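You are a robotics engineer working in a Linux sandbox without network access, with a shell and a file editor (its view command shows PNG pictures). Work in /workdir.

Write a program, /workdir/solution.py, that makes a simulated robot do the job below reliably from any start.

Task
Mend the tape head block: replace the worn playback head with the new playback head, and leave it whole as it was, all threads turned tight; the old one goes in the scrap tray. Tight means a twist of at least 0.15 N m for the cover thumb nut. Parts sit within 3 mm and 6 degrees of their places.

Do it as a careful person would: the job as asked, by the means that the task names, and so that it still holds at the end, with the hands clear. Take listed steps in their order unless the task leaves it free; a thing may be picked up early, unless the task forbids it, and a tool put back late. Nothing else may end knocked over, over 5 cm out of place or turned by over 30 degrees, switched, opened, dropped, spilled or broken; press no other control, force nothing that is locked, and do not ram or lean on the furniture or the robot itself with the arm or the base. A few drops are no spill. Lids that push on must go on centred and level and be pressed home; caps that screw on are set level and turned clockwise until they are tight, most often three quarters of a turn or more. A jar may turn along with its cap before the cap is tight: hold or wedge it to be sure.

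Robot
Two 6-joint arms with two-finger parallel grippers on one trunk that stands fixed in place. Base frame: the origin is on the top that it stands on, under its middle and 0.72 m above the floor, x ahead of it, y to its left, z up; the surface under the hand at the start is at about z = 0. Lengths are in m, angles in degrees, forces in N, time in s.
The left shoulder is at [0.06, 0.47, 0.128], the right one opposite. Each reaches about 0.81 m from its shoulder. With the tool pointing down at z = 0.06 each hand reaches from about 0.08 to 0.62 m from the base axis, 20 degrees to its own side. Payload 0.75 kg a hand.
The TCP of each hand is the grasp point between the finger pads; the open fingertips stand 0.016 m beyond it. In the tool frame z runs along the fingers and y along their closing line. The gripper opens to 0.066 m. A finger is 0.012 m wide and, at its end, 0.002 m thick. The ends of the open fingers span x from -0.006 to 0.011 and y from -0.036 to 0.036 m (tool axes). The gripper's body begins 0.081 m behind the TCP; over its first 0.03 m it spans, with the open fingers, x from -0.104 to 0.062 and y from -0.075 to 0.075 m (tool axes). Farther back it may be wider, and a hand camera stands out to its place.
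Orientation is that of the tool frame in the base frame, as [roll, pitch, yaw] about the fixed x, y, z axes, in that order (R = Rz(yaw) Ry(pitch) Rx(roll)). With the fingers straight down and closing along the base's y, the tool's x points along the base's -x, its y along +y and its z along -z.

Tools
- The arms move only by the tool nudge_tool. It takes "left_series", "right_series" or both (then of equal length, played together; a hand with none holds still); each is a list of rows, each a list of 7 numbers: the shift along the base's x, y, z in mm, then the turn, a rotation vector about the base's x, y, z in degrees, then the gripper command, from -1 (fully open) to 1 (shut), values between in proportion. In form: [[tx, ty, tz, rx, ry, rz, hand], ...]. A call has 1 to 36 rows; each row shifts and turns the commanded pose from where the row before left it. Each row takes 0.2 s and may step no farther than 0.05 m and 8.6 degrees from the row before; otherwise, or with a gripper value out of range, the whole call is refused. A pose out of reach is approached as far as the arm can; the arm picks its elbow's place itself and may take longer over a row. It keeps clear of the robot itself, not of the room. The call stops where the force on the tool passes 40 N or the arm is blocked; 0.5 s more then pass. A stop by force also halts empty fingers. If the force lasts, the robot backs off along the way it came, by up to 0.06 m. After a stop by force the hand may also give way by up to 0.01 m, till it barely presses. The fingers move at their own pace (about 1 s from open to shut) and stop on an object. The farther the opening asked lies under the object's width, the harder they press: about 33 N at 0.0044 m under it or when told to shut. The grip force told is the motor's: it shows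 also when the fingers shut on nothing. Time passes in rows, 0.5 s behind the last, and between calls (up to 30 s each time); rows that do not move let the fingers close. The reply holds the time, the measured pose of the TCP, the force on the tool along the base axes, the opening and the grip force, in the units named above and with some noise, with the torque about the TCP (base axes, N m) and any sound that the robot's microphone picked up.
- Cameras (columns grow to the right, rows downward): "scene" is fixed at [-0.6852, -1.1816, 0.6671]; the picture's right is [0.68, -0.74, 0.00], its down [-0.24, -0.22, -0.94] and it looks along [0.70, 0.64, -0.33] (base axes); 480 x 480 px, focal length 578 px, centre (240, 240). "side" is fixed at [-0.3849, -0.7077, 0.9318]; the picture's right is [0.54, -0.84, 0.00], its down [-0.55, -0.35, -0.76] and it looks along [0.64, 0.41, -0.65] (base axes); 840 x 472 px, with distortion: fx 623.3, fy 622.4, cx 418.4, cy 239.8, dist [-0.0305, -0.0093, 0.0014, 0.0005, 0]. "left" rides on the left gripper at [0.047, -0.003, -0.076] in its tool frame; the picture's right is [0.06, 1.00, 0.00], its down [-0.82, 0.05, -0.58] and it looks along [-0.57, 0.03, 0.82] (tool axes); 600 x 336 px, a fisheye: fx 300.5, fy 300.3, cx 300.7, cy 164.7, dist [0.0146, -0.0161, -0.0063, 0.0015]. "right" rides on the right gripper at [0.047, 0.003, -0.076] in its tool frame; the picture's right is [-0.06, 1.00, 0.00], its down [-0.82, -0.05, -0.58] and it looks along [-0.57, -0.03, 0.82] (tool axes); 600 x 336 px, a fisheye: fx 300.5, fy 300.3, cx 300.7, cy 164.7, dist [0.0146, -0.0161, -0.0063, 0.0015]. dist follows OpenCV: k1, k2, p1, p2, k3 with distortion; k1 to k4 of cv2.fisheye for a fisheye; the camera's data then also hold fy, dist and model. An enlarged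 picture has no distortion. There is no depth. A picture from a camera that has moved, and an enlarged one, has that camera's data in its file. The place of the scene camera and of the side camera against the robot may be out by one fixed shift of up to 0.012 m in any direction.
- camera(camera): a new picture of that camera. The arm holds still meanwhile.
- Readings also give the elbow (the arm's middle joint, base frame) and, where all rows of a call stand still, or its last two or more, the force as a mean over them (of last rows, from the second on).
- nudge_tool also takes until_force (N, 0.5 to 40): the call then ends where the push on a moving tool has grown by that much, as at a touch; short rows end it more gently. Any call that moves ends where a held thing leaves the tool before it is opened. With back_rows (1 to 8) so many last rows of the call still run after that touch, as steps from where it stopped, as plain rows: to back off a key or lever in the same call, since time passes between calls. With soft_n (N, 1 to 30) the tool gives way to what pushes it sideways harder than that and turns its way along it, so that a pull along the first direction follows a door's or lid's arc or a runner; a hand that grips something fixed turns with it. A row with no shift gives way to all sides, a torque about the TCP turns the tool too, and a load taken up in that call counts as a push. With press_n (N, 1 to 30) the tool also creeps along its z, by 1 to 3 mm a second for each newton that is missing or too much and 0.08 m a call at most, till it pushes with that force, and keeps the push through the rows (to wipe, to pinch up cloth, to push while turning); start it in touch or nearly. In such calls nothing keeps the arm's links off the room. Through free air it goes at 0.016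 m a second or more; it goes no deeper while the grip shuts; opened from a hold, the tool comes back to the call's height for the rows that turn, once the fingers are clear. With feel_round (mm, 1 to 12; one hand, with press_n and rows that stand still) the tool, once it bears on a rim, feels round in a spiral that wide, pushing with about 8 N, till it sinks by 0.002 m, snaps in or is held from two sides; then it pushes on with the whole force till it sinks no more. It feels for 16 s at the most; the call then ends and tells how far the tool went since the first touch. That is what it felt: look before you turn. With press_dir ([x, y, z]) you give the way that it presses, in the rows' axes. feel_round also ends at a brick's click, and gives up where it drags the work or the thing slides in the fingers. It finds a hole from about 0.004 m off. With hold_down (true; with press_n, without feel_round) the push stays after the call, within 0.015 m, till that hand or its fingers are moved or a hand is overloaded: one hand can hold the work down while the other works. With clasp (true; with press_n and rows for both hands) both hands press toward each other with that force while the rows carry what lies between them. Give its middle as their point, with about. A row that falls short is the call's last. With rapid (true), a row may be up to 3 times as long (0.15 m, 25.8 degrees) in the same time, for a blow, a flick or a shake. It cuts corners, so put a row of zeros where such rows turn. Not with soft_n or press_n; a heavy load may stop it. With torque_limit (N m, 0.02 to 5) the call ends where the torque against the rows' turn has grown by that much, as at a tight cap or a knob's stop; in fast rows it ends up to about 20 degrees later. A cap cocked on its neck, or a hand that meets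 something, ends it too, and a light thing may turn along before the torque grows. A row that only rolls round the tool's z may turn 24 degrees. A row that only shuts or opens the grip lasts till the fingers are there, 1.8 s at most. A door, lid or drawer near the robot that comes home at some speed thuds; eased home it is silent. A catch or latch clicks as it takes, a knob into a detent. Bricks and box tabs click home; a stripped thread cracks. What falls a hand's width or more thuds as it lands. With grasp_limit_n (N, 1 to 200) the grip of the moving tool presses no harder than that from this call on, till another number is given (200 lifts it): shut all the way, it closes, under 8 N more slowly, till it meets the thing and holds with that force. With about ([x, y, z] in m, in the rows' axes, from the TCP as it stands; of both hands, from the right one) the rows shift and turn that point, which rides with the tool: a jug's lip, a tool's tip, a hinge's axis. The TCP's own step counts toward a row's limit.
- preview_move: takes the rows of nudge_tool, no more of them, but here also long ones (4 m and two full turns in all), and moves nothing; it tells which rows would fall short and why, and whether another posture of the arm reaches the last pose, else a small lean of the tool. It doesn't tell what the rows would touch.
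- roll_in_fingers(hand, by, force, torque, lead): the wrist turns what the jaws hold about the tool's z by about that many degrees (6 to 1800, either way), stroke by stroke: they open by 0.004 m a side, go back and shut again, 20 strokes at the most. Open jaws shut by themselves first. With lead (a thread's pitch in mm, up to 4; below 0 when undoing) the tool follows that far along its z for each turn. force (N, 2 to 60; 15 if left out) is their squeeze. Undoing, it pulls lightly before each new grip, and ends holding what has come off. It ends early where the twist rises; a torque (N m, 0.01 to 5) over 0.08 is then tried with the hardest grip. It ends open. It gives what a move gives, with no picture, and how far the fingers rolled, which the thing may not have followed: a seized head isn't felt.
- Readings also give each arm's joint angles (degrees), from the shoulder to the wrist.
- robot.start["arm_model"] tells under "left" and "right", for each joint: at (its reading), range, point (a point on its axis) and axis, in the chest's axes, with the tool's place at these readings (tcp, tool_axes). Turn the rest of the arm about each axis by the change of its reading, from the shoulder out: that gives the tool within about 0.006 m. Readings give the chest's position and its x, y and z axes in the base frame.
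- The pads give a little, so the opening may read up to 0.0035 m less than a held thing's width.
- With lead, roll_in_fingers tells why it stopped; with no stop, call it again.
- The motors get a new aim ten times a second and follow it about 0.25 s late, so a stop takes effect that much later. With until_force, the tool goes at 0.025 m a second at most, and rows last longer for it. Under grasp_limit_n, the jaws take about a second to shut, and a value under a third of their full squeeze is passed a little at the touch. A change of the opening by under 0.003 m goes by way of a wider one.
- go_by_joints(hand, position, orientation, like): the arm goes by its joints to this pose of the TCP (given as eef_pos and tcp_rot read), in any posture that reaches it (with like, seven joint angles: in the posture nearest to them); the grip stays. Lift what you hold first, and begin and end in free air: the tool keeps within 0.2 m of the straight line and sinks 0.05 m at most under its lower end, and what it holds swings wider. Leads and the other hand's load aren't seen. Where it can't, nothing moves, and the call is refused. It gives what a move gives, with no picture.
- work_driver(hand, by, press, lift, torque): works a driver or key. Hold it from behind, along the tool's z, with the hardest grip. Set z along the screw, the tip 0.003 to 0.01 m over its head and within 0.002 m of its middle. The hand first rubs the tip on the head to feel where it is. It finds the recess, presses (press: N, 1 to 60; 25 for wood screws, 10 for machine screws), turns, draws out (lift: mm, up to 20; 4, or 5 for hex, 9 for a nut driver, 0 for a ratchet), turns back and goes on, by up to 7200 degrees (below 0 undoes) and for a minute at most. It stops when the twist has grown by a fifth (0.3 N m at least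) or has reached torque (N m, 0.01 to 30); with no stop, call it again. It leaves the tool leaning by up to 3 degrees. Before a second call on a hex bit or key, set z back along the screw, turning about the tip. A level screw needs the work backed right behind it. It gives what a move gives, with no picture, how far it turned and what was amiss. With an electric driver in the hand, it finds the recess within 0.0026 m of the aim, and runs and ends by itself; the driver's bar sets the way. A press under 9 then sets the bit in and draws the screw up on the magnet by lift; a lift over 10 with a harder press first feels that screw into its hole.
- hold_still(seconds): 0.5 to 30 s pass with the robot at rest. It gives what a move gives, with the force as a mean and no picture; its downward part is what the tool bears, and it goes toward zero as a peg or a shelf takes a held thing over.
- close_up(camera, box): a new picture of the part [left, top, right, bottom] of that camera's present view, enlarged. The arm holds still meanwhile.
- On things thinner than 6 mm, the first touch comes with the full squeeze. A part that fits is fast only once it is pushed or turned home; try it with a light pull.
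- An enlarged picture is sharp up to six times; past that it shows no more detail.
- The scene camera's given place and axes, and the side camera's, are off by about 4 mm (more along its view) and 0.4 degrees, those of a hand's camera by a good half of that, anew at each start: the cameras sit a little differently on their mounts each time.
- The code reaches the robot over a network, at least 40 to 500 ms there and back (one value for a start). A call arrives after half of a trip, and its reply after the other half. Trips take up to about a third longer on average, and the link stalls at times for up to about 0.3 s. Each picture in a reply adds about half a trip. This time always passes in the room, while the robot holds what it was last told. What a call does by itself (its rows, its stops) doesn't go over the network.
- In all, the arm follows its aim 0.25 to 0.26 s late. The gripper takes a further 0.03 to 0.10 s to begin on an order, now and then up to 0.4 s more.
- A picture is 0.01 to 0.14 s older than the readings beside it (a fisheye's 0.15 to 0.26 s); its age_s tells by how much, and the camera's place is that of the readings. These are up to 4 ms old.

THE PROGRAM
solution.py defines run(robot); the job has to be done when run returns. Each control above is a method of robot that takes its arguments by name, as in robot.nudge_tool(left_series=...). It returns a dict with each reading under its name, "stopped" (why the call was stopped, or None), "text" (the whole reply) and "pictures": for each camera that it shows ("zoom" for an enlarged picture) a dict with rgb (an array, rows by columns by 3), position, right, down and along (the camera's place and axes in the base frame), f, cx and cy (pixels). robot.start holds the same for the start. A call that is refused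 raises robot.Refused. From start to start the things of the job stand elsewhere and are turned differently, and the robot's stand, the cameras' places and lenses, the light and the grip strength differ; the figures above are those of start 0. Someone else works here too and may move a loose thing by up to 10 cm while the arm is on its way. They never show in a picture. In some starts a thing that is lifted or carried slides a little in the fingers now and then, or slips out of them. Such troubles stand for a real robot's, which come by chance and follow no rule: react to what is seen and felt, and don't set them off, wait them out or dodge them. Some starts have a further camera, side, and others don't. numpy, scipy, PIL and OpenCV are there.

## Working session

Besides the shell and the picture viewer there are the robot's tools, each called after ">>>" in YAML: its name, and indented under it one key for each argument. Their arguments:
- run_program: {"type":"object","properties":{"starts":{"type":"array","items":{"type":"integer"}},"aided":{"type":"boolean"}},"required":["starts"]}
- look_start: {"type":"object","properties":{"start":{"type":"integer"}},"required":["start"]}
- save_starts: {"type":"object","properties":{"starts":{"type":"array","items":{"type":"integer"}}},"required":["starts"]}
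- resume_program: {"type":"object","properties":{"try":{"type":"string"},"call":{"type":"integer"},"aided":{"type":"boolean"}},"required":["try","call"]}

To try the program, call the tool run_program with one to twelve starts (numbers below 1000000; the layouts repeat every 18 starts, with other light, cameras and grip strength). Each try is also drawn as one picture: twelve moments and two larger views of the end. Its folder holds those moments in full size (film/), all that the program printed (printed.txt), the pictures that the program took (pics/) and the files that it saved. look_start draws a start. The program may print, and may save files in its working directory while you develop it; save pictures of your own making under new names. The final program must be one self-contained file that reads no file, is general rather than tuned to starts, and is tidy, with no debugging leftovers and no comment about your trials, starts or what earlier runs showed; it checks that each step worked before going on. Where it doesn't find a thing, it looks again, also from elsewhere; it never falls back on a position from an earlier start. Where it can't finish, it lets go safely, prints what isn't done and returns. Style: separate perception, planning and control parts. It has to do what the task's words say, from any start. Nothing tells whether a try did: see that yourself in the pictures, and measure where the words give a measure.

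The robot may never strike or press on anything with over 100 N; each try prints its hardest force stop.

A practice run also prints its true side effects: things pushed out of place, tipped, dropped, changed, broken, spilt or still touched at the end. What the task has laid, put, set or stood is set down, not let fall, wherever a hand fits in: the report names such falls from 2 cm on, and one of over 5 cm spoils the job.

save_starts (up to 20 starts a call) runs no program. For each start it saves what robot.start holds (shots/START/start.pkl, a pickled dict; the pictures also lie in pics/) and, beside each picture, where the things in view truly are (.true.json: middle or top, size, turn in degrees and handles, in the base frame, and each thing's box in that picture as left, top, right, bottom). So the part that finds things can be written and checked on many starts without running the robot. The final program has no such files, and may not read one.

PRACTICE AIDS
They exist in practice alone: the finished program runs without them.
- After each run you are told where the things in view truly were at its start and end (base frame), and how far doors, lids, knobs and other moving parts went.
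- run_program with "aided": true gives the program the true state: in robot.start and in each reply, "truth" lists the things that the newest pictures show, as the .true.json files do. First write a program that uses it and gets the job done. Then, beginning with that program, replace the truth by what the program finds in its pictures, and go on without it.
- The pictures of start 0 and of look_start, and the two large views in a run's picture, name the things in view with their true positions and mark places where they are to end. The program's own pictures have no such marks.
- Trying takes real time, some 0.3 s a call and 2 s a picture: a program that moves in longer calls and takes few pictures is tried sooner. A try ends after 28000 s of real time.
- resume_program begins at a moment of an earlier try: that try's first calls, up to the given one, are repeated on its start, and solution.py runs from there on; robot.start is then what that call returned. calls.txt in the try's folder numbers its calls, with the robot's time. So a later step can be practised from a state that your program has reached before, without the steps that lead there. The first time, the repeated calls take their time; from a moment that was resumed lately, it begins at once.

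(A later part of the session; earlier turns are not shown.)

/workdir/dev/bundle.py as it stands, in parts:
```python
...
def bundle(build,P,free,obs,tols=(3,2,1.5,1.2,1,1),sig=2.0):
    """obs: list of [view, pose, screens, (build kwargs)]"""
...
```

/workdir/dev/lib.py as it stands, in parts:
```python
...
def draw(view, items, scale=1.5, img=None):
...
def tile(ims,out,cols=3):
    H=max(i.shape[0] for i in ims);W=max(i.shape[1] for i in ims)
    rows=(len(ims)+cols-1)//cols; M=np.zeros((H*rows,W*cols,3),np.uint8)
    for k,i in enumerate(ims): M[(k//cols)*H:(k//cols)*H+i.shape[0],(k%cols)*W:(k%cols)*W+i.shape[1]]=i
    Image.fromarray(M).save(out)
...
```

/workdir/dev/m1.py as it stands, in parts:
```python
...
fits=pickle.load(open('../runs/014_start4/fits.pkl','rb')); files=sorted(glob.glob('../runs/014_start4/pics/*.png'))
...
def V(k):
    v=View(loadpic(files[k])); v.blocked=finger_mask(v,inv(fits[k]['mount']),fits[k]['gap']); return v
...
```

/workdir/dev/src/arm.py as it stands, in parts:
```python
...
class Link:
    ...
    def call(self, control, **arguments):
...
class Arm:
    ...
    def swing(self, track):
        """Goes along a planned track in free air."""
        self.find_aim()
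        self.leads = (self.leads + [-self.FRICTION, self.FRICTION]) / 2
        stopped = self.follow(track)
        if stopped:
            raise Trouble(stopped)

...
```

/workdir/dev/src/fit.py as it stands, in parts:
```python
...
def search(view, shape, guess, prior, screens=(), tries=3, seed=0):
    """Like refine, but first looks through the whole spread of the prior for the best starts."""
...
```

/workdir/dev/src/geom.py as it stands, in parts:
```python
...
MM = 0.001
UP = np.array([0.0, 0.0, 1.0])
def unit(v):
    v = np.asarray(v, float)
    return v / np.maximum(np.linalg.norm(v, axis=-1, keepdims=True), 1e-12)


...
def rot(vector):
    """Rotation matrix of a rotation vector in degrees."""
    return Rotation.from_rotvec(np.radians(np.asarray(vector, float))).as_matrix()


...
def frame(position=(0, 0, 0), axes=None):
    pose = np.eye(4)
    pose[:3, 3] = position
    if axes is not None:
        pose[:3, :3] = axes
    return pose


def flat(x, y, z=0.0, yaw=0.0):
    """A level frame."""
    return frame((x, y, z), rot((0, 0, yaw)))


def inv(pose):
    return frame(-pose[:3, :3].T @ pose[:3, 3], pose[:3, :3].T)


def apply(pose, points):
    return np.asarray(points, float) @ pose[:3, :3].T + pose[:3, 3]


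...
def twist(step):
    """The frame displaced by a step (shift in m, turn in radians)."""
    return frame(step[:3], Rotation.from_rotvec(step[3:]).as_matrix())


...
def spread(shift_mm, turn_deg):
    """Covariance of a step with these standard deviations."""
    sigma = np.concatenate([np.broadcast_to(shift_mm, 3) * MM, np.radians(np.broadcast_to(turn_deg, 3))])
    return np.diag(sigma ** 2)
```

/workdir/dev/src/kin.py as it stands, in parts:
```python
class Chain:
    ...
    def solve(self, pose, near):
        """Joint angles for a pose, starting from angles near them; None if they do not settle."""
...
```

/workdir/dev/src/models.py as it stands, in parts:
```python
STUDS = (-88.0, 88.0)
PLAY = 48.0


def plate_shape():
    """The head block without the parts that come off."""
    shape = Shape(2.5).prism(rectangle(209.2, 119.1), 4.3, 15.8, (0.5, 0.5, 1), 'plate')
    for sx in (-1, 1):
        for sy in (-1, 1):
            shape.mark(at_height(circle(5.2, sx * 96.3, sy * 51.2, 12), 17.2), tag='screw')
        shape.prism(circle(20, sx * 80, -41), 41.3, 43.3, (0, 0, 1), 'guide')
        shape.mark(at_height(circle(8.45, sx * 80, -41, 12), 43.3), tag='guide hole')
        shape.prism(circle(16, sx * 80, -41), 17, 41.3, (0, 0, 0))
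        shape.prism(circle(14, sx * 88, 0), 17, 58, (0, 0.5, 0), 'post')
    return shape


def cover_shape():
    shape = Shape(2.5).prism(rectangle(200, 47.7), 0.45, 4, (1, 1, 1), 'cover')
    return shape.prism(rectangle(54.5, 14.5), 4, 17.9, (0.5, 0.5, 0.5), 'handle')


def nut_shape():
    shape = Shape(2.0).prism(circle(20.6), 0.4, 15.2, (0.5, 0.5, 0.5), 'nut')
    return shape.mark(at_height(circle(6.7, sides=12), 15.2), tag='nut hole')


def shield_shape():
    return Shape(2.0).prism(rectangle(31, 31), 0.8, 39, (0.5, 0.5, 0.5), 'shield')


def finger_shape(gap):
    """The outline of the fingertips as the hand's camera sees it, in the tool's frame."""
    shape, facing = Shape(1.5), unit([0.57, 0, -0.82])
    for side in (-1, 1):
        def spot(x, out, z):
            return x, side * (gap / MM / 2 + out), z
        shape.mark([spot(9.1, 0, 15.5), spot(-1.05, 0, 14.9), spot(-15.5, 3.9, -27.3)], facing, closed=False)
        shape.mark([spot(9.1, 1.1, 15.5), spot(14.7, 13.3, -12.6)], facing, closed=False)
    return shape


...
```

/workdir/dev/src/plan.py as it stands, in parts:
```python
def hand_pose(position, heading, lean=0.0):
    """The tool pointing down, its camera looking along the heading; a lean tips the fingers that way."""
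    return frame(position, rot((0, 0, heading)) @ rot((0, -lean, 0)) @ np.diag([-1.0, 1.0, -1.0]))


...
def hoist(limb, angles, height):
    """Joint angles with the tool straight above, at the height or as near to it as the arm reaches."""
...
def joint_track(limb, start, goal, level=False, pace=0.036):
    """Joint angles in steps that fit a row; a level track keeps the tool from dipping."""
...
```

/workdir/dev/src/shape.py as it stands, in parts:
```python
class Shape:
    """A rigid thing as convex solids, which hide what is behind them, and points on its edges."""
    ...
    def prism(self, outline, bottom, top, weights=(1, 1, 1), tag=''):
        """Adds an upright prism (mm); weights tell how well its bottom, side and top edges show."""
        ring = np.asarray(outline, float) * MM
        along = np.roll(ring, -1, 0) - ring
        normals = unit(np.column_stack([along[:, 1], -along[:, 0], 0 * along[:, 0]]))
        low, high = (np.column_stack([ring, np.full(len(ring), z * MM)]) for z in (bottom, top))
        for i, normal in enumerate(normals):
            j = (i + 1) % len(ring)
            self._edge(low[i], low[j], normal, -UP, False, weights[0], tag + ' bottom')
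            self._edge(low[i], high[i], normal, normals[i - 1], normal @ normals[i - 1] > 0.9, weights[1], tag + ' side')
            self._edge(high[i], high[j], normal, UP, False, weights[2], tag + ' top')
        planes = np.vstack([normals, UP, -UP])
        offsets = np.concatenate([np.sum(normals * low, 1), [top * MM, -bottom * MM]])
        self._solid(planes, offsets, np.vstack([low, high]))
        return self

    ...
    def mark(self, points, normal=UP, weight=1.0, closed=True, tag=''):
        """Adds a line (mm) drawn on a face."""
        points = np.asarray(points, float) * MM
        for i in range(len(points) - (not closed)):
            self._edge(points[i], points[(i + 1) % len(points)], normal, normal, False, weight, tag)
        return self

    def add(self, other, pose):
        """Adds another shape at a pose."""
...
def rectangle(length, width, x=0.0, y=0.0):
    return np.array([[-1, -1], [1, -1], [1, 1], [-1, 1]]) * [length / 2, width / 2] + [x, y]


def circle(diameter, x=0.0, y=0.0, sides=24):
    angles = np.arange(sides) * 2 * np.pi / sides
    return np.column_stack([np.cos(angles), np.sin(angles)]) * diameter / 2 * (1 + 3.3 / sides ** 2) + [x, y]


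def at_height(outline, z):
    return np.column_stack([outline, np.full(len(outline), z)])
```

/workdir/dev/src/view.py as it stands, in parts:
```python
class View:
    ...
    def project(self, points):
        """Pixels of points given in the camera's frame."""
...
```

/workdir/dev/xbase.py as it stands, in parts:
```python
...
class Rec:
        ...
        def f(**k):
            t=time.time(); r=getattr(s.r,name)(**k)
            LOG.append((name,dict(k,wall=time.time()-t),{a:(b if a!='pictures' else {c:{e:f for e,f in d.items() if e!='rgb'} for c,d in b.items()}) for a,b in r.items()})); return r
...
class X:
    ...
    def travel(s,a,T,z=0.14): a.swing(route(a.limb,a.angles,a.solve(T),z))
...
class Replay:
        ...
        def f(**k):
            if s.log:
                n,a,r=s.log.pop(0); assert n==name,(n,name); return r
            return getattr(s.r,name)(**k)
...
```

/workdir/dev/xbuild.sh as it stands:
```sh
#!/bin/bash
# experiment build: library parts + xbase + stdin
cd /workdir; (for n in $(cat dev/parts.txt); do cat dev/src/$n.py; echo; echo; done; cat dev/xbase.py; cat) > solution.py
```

View /tmp/m1.png

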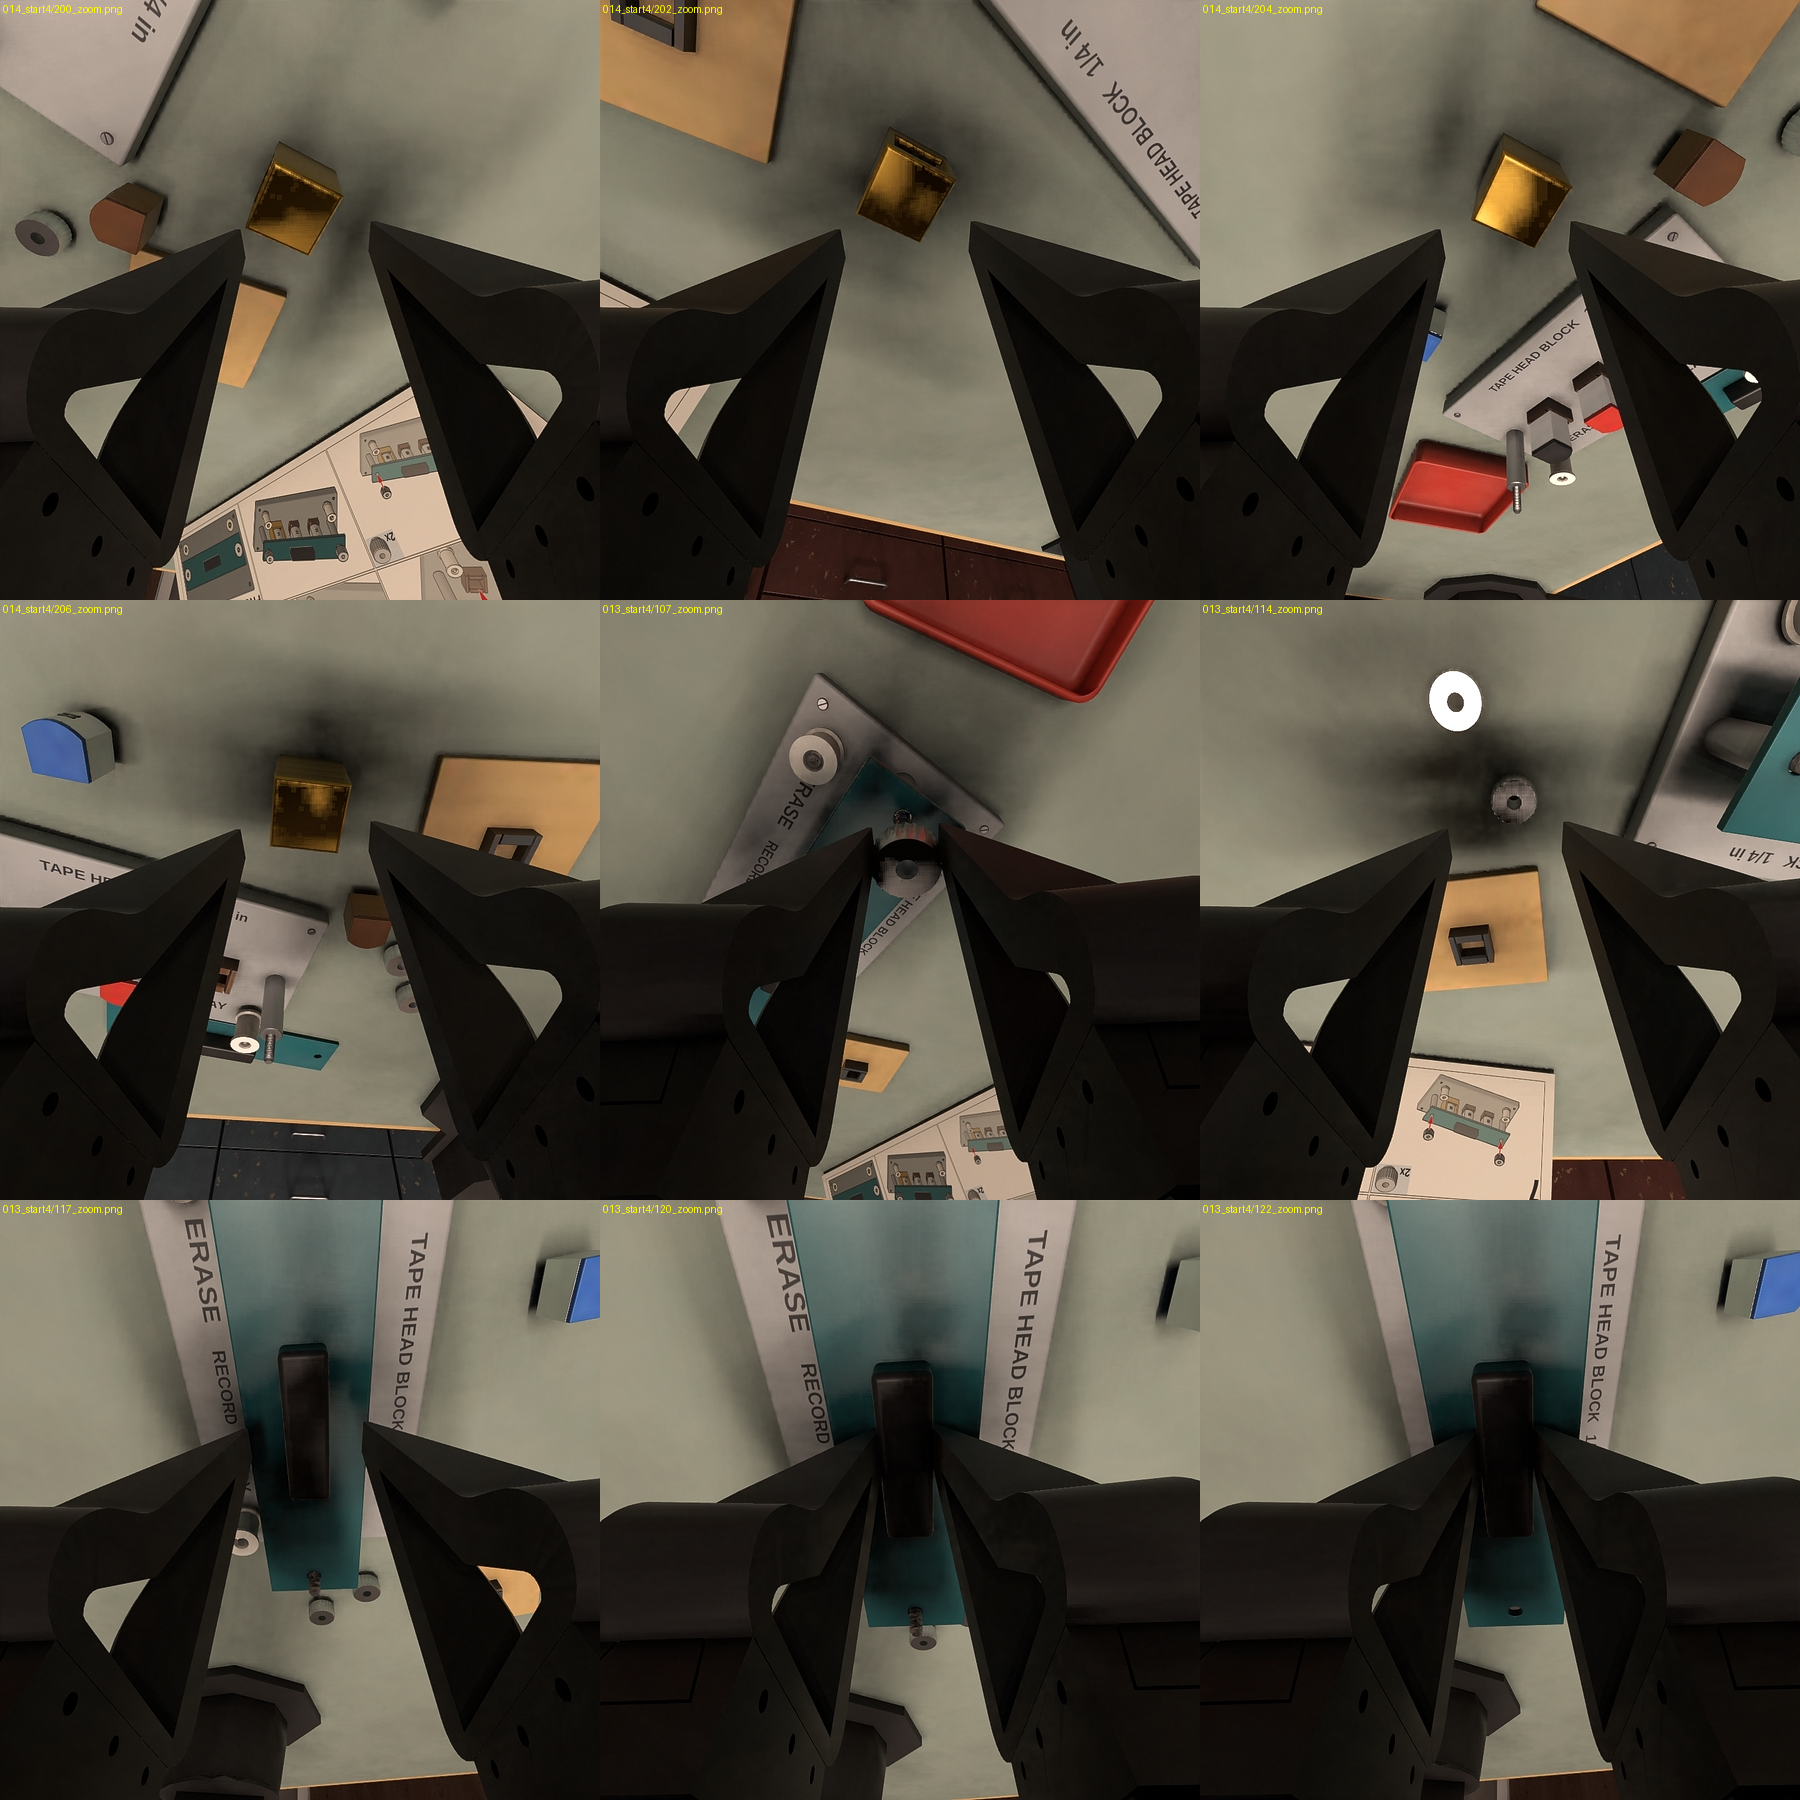

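```bash
cd /workdir/dev; sed -i 's/normal @ normals\[i - 1\] > 0.9/normal @ normals[i - 1] > 0.85/' src/shape.py; python - <<'E'
import re
s=open('src/geom.py').read()
s=s.replace("return Rotation.from_rotvec(np.radians(np.asarray(vector, float))).as_matrix()","return cv2.Rodrigues(np.radians(np.asarray(vector, float)))[0]")
s=s.replace("return frame(step[:3], Rotation.from_rotvec(step[3:]).as_matrix())","return frame(step[:3], rot(np.degrees(step[3:])))")
open('src/geom.py','w').write(s)
E
cat > m2.py <<'E'
from m1 import *
def shield(P):
    S=Shape(1.5).prism(rectangle(P['w'],P['d']),P['z0'],P['z1'],(1,1,1),'shield')
    y=-P['d']/2
    return S.mark([(-P['ww'],y,P['w0']),(P['ww'],y,P['w0']),(P['ww'],y,P['w1']),(-P['ww'],y,P['w1'])],np.array([0,-1.,0]),tag='window')
def cover(P):
    S=Shape(2.5).prism(rectangle(P['l'],P['w']),0.3,4,(1,1,1),'cover').prism(rectangle(P['hl'],P['hw']),4,P['hz'],(.5,.5,.5),'handle')
    for x in STUDS: S.mark(at_height(circle(P['hd'],x,0,16),4),tag='hole')
    return S
if __name__=='__main__':
  P=dict(w=31,d=31,z0=0.3,z1=39,ww=10,w0=12,w1=32); obs=[]
  for k in (10,11,12,18,19,20,21,22,23,24,25):
    v=V(k); f=search(v,shield(P),inv(fits[k]['cam'])@flat(0.359,-0.19,0,-89),spread((1.5,1.5,0.7),(0.3,0.3,1))); obs.append([v,f.pose,()]); print(k,round(f.support,2),(fits[k]['cam']@f.pose)[:3,3]*1000)
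  P=bundle(shield,P,'w d ww w0 w1'.split(),obs,sig=3,tols=(5,4,3,2,1.5,1,1))
  def crop(o,S):
    c=o[0].project(apply(o[1],[0,0,0.02])).astype(int); im=draw(o[0],[(S,o[1],(0,255,0))],2.5); im=np.pad(im,((200,200),(200,200),(0,0))); x,y=(c*2.5).astype(int).clip(0,1500); return im[y:y+400,x:x+400]
  tile([crop(o,shield(P)) for o in obs[:4]+obs[5:9]],'/tmp/m1.png',4)
  P=dict(l=200,w=47.7,hl=54.5,hw=14.5,hz=17.9,hd=8); obs=[]
  for k in (0,2,3,11,12,20,21):
    v=V(k); f=search(v,cover(P),inv(fits[k]['cam'])@flat(0.131,-0.148,0,79),spread((1.5,1.5,0.7),(0.3,0.3,1))); obs.append([v,f.pose,()]); print(k,round(f.support,2),(fits[k]['cam']@f.pose)[:3,3]*1000)
  P=bundle(cover,P,'hd hl hw hz'.split(),obs,sig=2)
E
python m2.py
```

```text
26 ../runs/014_start4/pics/131_zoom.png
10 0.73 [ 357.9  -191.5    -0.22]
11 0.73 [ 358.22 -191.85   -0.33]
12 0.6 [ 357.73 -191.71   -0.11]
18 0.73 [ 357.92 -191.59   -0.23]
19 0.71 [ 358.27 -191.82   -0.24]
20 0.72 [ 358.31 -191.52   -0.33]
21 0.6 [ 357.93 -191.67   -0.1 ]
22 0.74 [ 357.26 -191.62   -0.25]
23 0.42 [ 358.   -191.44   -0.26]
24 0.62 [ 358.17 -191.45   -0.46]
25 0.58 [ 357.75 -190.89   -0.06]
support 0.824 w=31.46(0.36) d=31.32(0.42) ww=12.67(0.18) w0=11.80(0.34) w1=35.38(0.25)
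shield bottom: n=378 tr=0.89 rms=0.16; shield side: n=741 tr=0.65 rms=0.44; shield top: n=849 tr=0.86 rms=0.33; window: n=528 tr=0.84 rms=0.40
0 0.75 [ 129.72 -148.99   -0.  ]
2 0.95 [ 129.42 -147.46    0.07]
3 0.92 [ 129.16 -147.46    0.28]
11 0.94 [ 129.32 -148.16    0.08]
12 0.94 [ 129.26 -147.39    0.22]
20 0.94 [ 129.41 -148.14    0.06]
21 0.93 [ 129.24 -147.3     0.33]
support 0.936 hd=7.45(0.29) hl=55.21(0.41) hw=14.67(0.20) hz=17.67(0.32)
cover top: n=719 tr=0.95 rms=0.12; handle bottom: n=150 tr=0.89 rms=0.41; handle side: n=72 tr=0.72 rms=0.42; handle top: n=362 tr=0.89 rms=0.28; hole: n=64 tr=0.83 rms=0.39; cover bottom: n=286 tr=0.97 rms=0.14; cover side: n=3 tr=0.97 rms=0.17
```

View /tmp/m1.png

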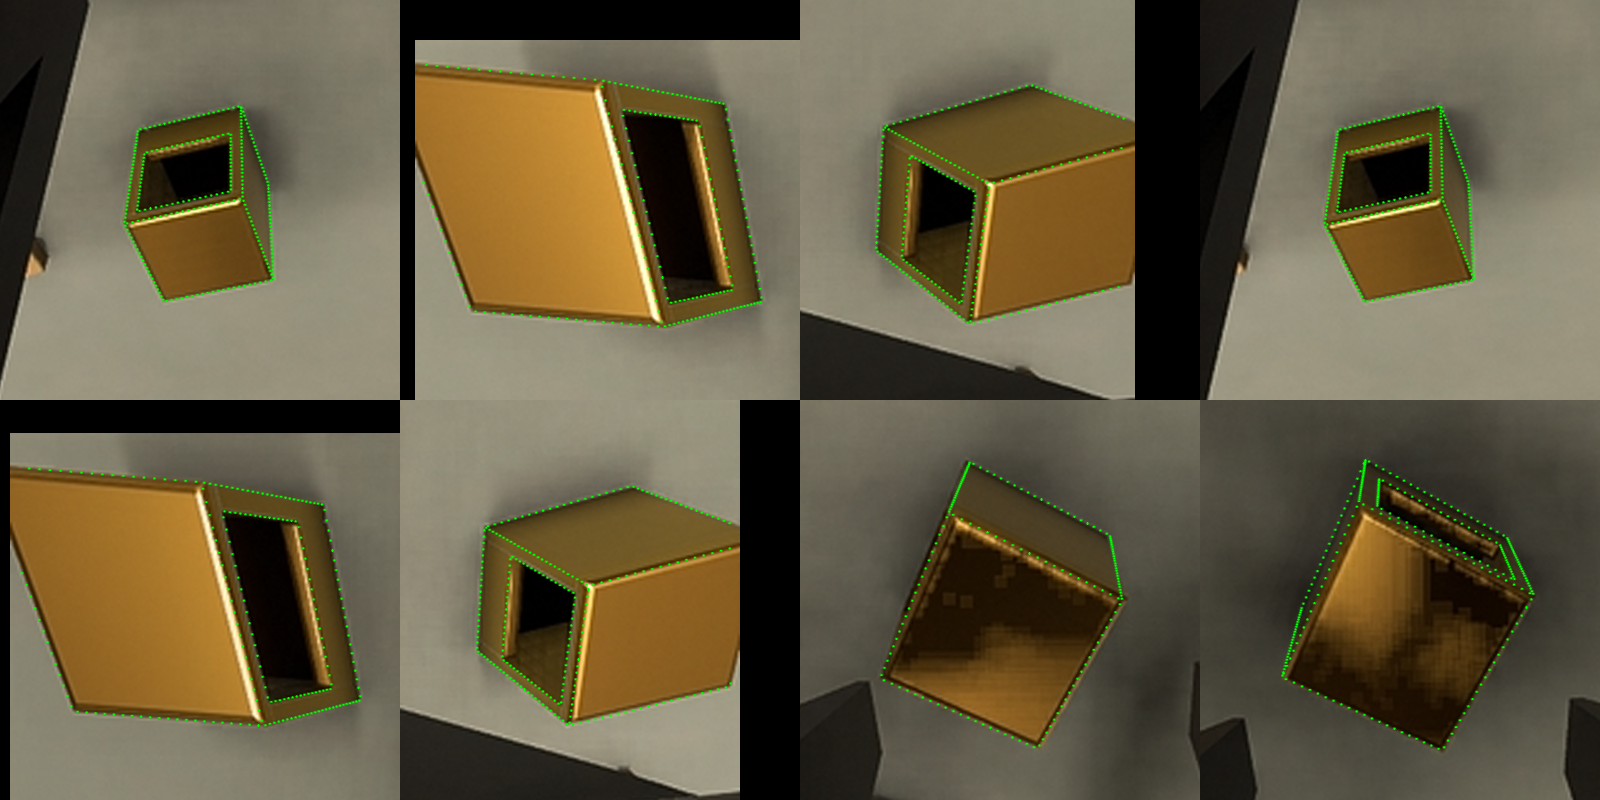

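```bash
cd /workdir/dev; python - <<'E'
s=open('src/models.py').read()
tail=s[s.index('def finger_shape'):]
head='''STUDS = (-88.0, 88.0)
PLAY = 48.0


def head_shape():
    """A tape head standing on its plug, its curved face toward -y."""
    def outline(half):
        radius = (half ** 2 + 4.8 ** 2) / (2 * 4.8)
        angles = np.linspace(-1, 1, 9) * np.arcsin(half / radius)
        face = np.column_stack([radius * np.sin(angles), radius * (1 - np.cos(angles)) - half])
        return np.vstack([face, [[half, half], [-half, half]]])
    shape = Shape(1.5).prism(rectangle(12, 12), 0.7, 7, (0.5, 0.7, 0), 'plug')
    return shape.prism(outline(10.7), 7, 29, (0.7, 0.7, 0), 'body').prism(outline(10.85), 29, 31.9, (1, 0.7, 1), 'cap')


def socket_shape():
    shape = Shape(2.0).prism(rectangle(24.1, 24.1), 0, 9.3, (1, 0.7, 0.5), 'socket')
    return shape.mark(at_height(rectangle(13.8, 13.8), 9.3), weight=0.3)


def plate_shape():
    """The head block without the parts that come off."""
    shape = Shape(2.5).prism(rectangle(209.2, 119.1), 4.3, 15.8, (0.5, 0.5, 1), 'plate')
    for sx in (-1, 1):
        for sy in (-1, 1):
            shape.mark(at_height(circle(5.2, sx * 96.3, sy * 51.2, 12), 17.2), tag='screw')
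        shape.prism(circle(20, sx * 80, -41), 41.3, 43.3, (0, 0, 1), 'guide')
        shape.mark(at_height(circle(8.45, sx * 80, -41, 12), 43.3), tag='guide hole')
        shape.prism(circle(16, sx * 80, -41), 17, 41.3, (0, 0, 0))
    for x in STUDS:
        shape.prism(circle(13.5, x, 0), 17, 58, (0, 0.5, 0.7), 'post').prism(circle(6, x, 0, 12), 58, 73.3, (0, 0.3, 0.3), 'stud')
    for x in (-PLAY, 0, PLAY):
        shape.add(socket_shape(), flat(x * MM, 0, 17 * MM))
    for x in (-PLAY, 0):
        shape.add(head_shape(), flat(x * MM, 0, 19 * MM))
    return shape


def cover_shape():
    shape = Shape(2.5).prism(rectangle(200, 47.7), 0.4, 4, (1, 1, 1), 'cover')
    for x in STUDS:
        shape.mark(at_height(circle(7.5, x, 0, 16), 4), tag='cover hole')
    return shape.prism(rectangle(55, 14.6), 4, 17.8, (0.5, 0.5, 0.7), 'handle')


def nut_shape():
    shape = Shape(1.5).prism(circle(20.8), 0.2, 15.1, (0.7, 0.7, 1), 'nut')
    for z, normal in ((15.1, UP), (0.2, -UP)):
        shape.mark(at_height(circle(6.7, sides=12), z), normal, tag='nut hole')
    return shape


def shield_shape():
    """The hum shield, open below, its window toward -y."""
    shape = Shape(1.5).prism(rectangle(31.2, 31.2), 0.3, 39, (1, 0.7, 0.8), 'shield')
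    shape.mark(at_height(rectangle(26, 26), 0.3), -UP)
    return shape.mark([(-12.6, -15.6, 12), (12.6, -15.6, 12), (12.6, -15.6, 35.4), (-12.6, -15.6, 35.4)],
                      np.array([0.0, -1.0, 0.0]), tag='window')


'''
open('src/models.py','w').write(head+tail)
E
./xbuild.sh <<'E'
def run(robot):
    x=X(robot); shots=[]
    def snap(a,tag,box=None):
        r=x.link.call('close_up',camera=a.side,box=list(box)) if box else x.link.call('camera',camera=a.side)
        shots.append(dict(tag=tag,side=a.side,angles=a.angles,gap=a.gap,pic=list(r['pictures'].values())[0],truth=r.get('truth')))
    def park(a):
        q=a.solve(hand_pose([0.26,0.45*(1 if a.side=='left' else -1),0.33],0)); m=q.copy(); m[[0,5]]=a.angles[[0,5]]
        a.swing(joint_track(a.limb,a.angles,m)+joint_track(a.limb,m,q))
    try:
        for a in x.arms.values(): park(a)
        T={t['name']:t for t in robot.start['truth']}
        for a in x.arms.values():
            s=1 if a.side=='left' else -1
            for lean in (-26,-2,22):
                a.swing(joint_track(a.limb,a.angles,a.solve(hand_pose([0.22,0.2*s,0.30],0,lean)))); snap(a,'out'); T.update({t['name']:t for t in shots[-1]['truth']})
            snap(a,'fingers',(100,0,500,336))
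            for name,back,z in (('head block plate',0.0,0.2),('scrap tray',0.0,0.17),('playback head',0.0,0.14),('playback head',0.0,0.11)):
                if name not in T: continue
                c=np.array(T[name]['centre']); d=c[:2]-a.chain.shoulder[:2]; other=np.hypot(c[0]-0.06,c[1]+0.47*s)
                if np.linalg.norm(d)>other and name!='head block plate': continue
                hd=np.degrees(np.arctan2(d[1],d[0]))+(100*-s if z<0.12 else 0); r=np.clip(np.linalg.norm(d),0.22,0.50); lean=np.clip((np.linalg.norm(d)-r)*200,-10,35) if z>0.12 else 0
                p=a.chain.shoulder[:2]+unit(d)*r
                try: x.travel(a,hand_pose([*p,z],hd,lean),0.18)
                except Trouble as e: print(e); continue
                snap(a,name,(100,0,500,336))
            a.swing(joint_track(a.limb,a.angles,hoist(a.limb,a.angles,0.25))); park(a)
    finally:
        pickle.dump(dict(start=robot.start,shots=shots),open('shots.pkl','wb'))
E
```

```text
(no output)
```

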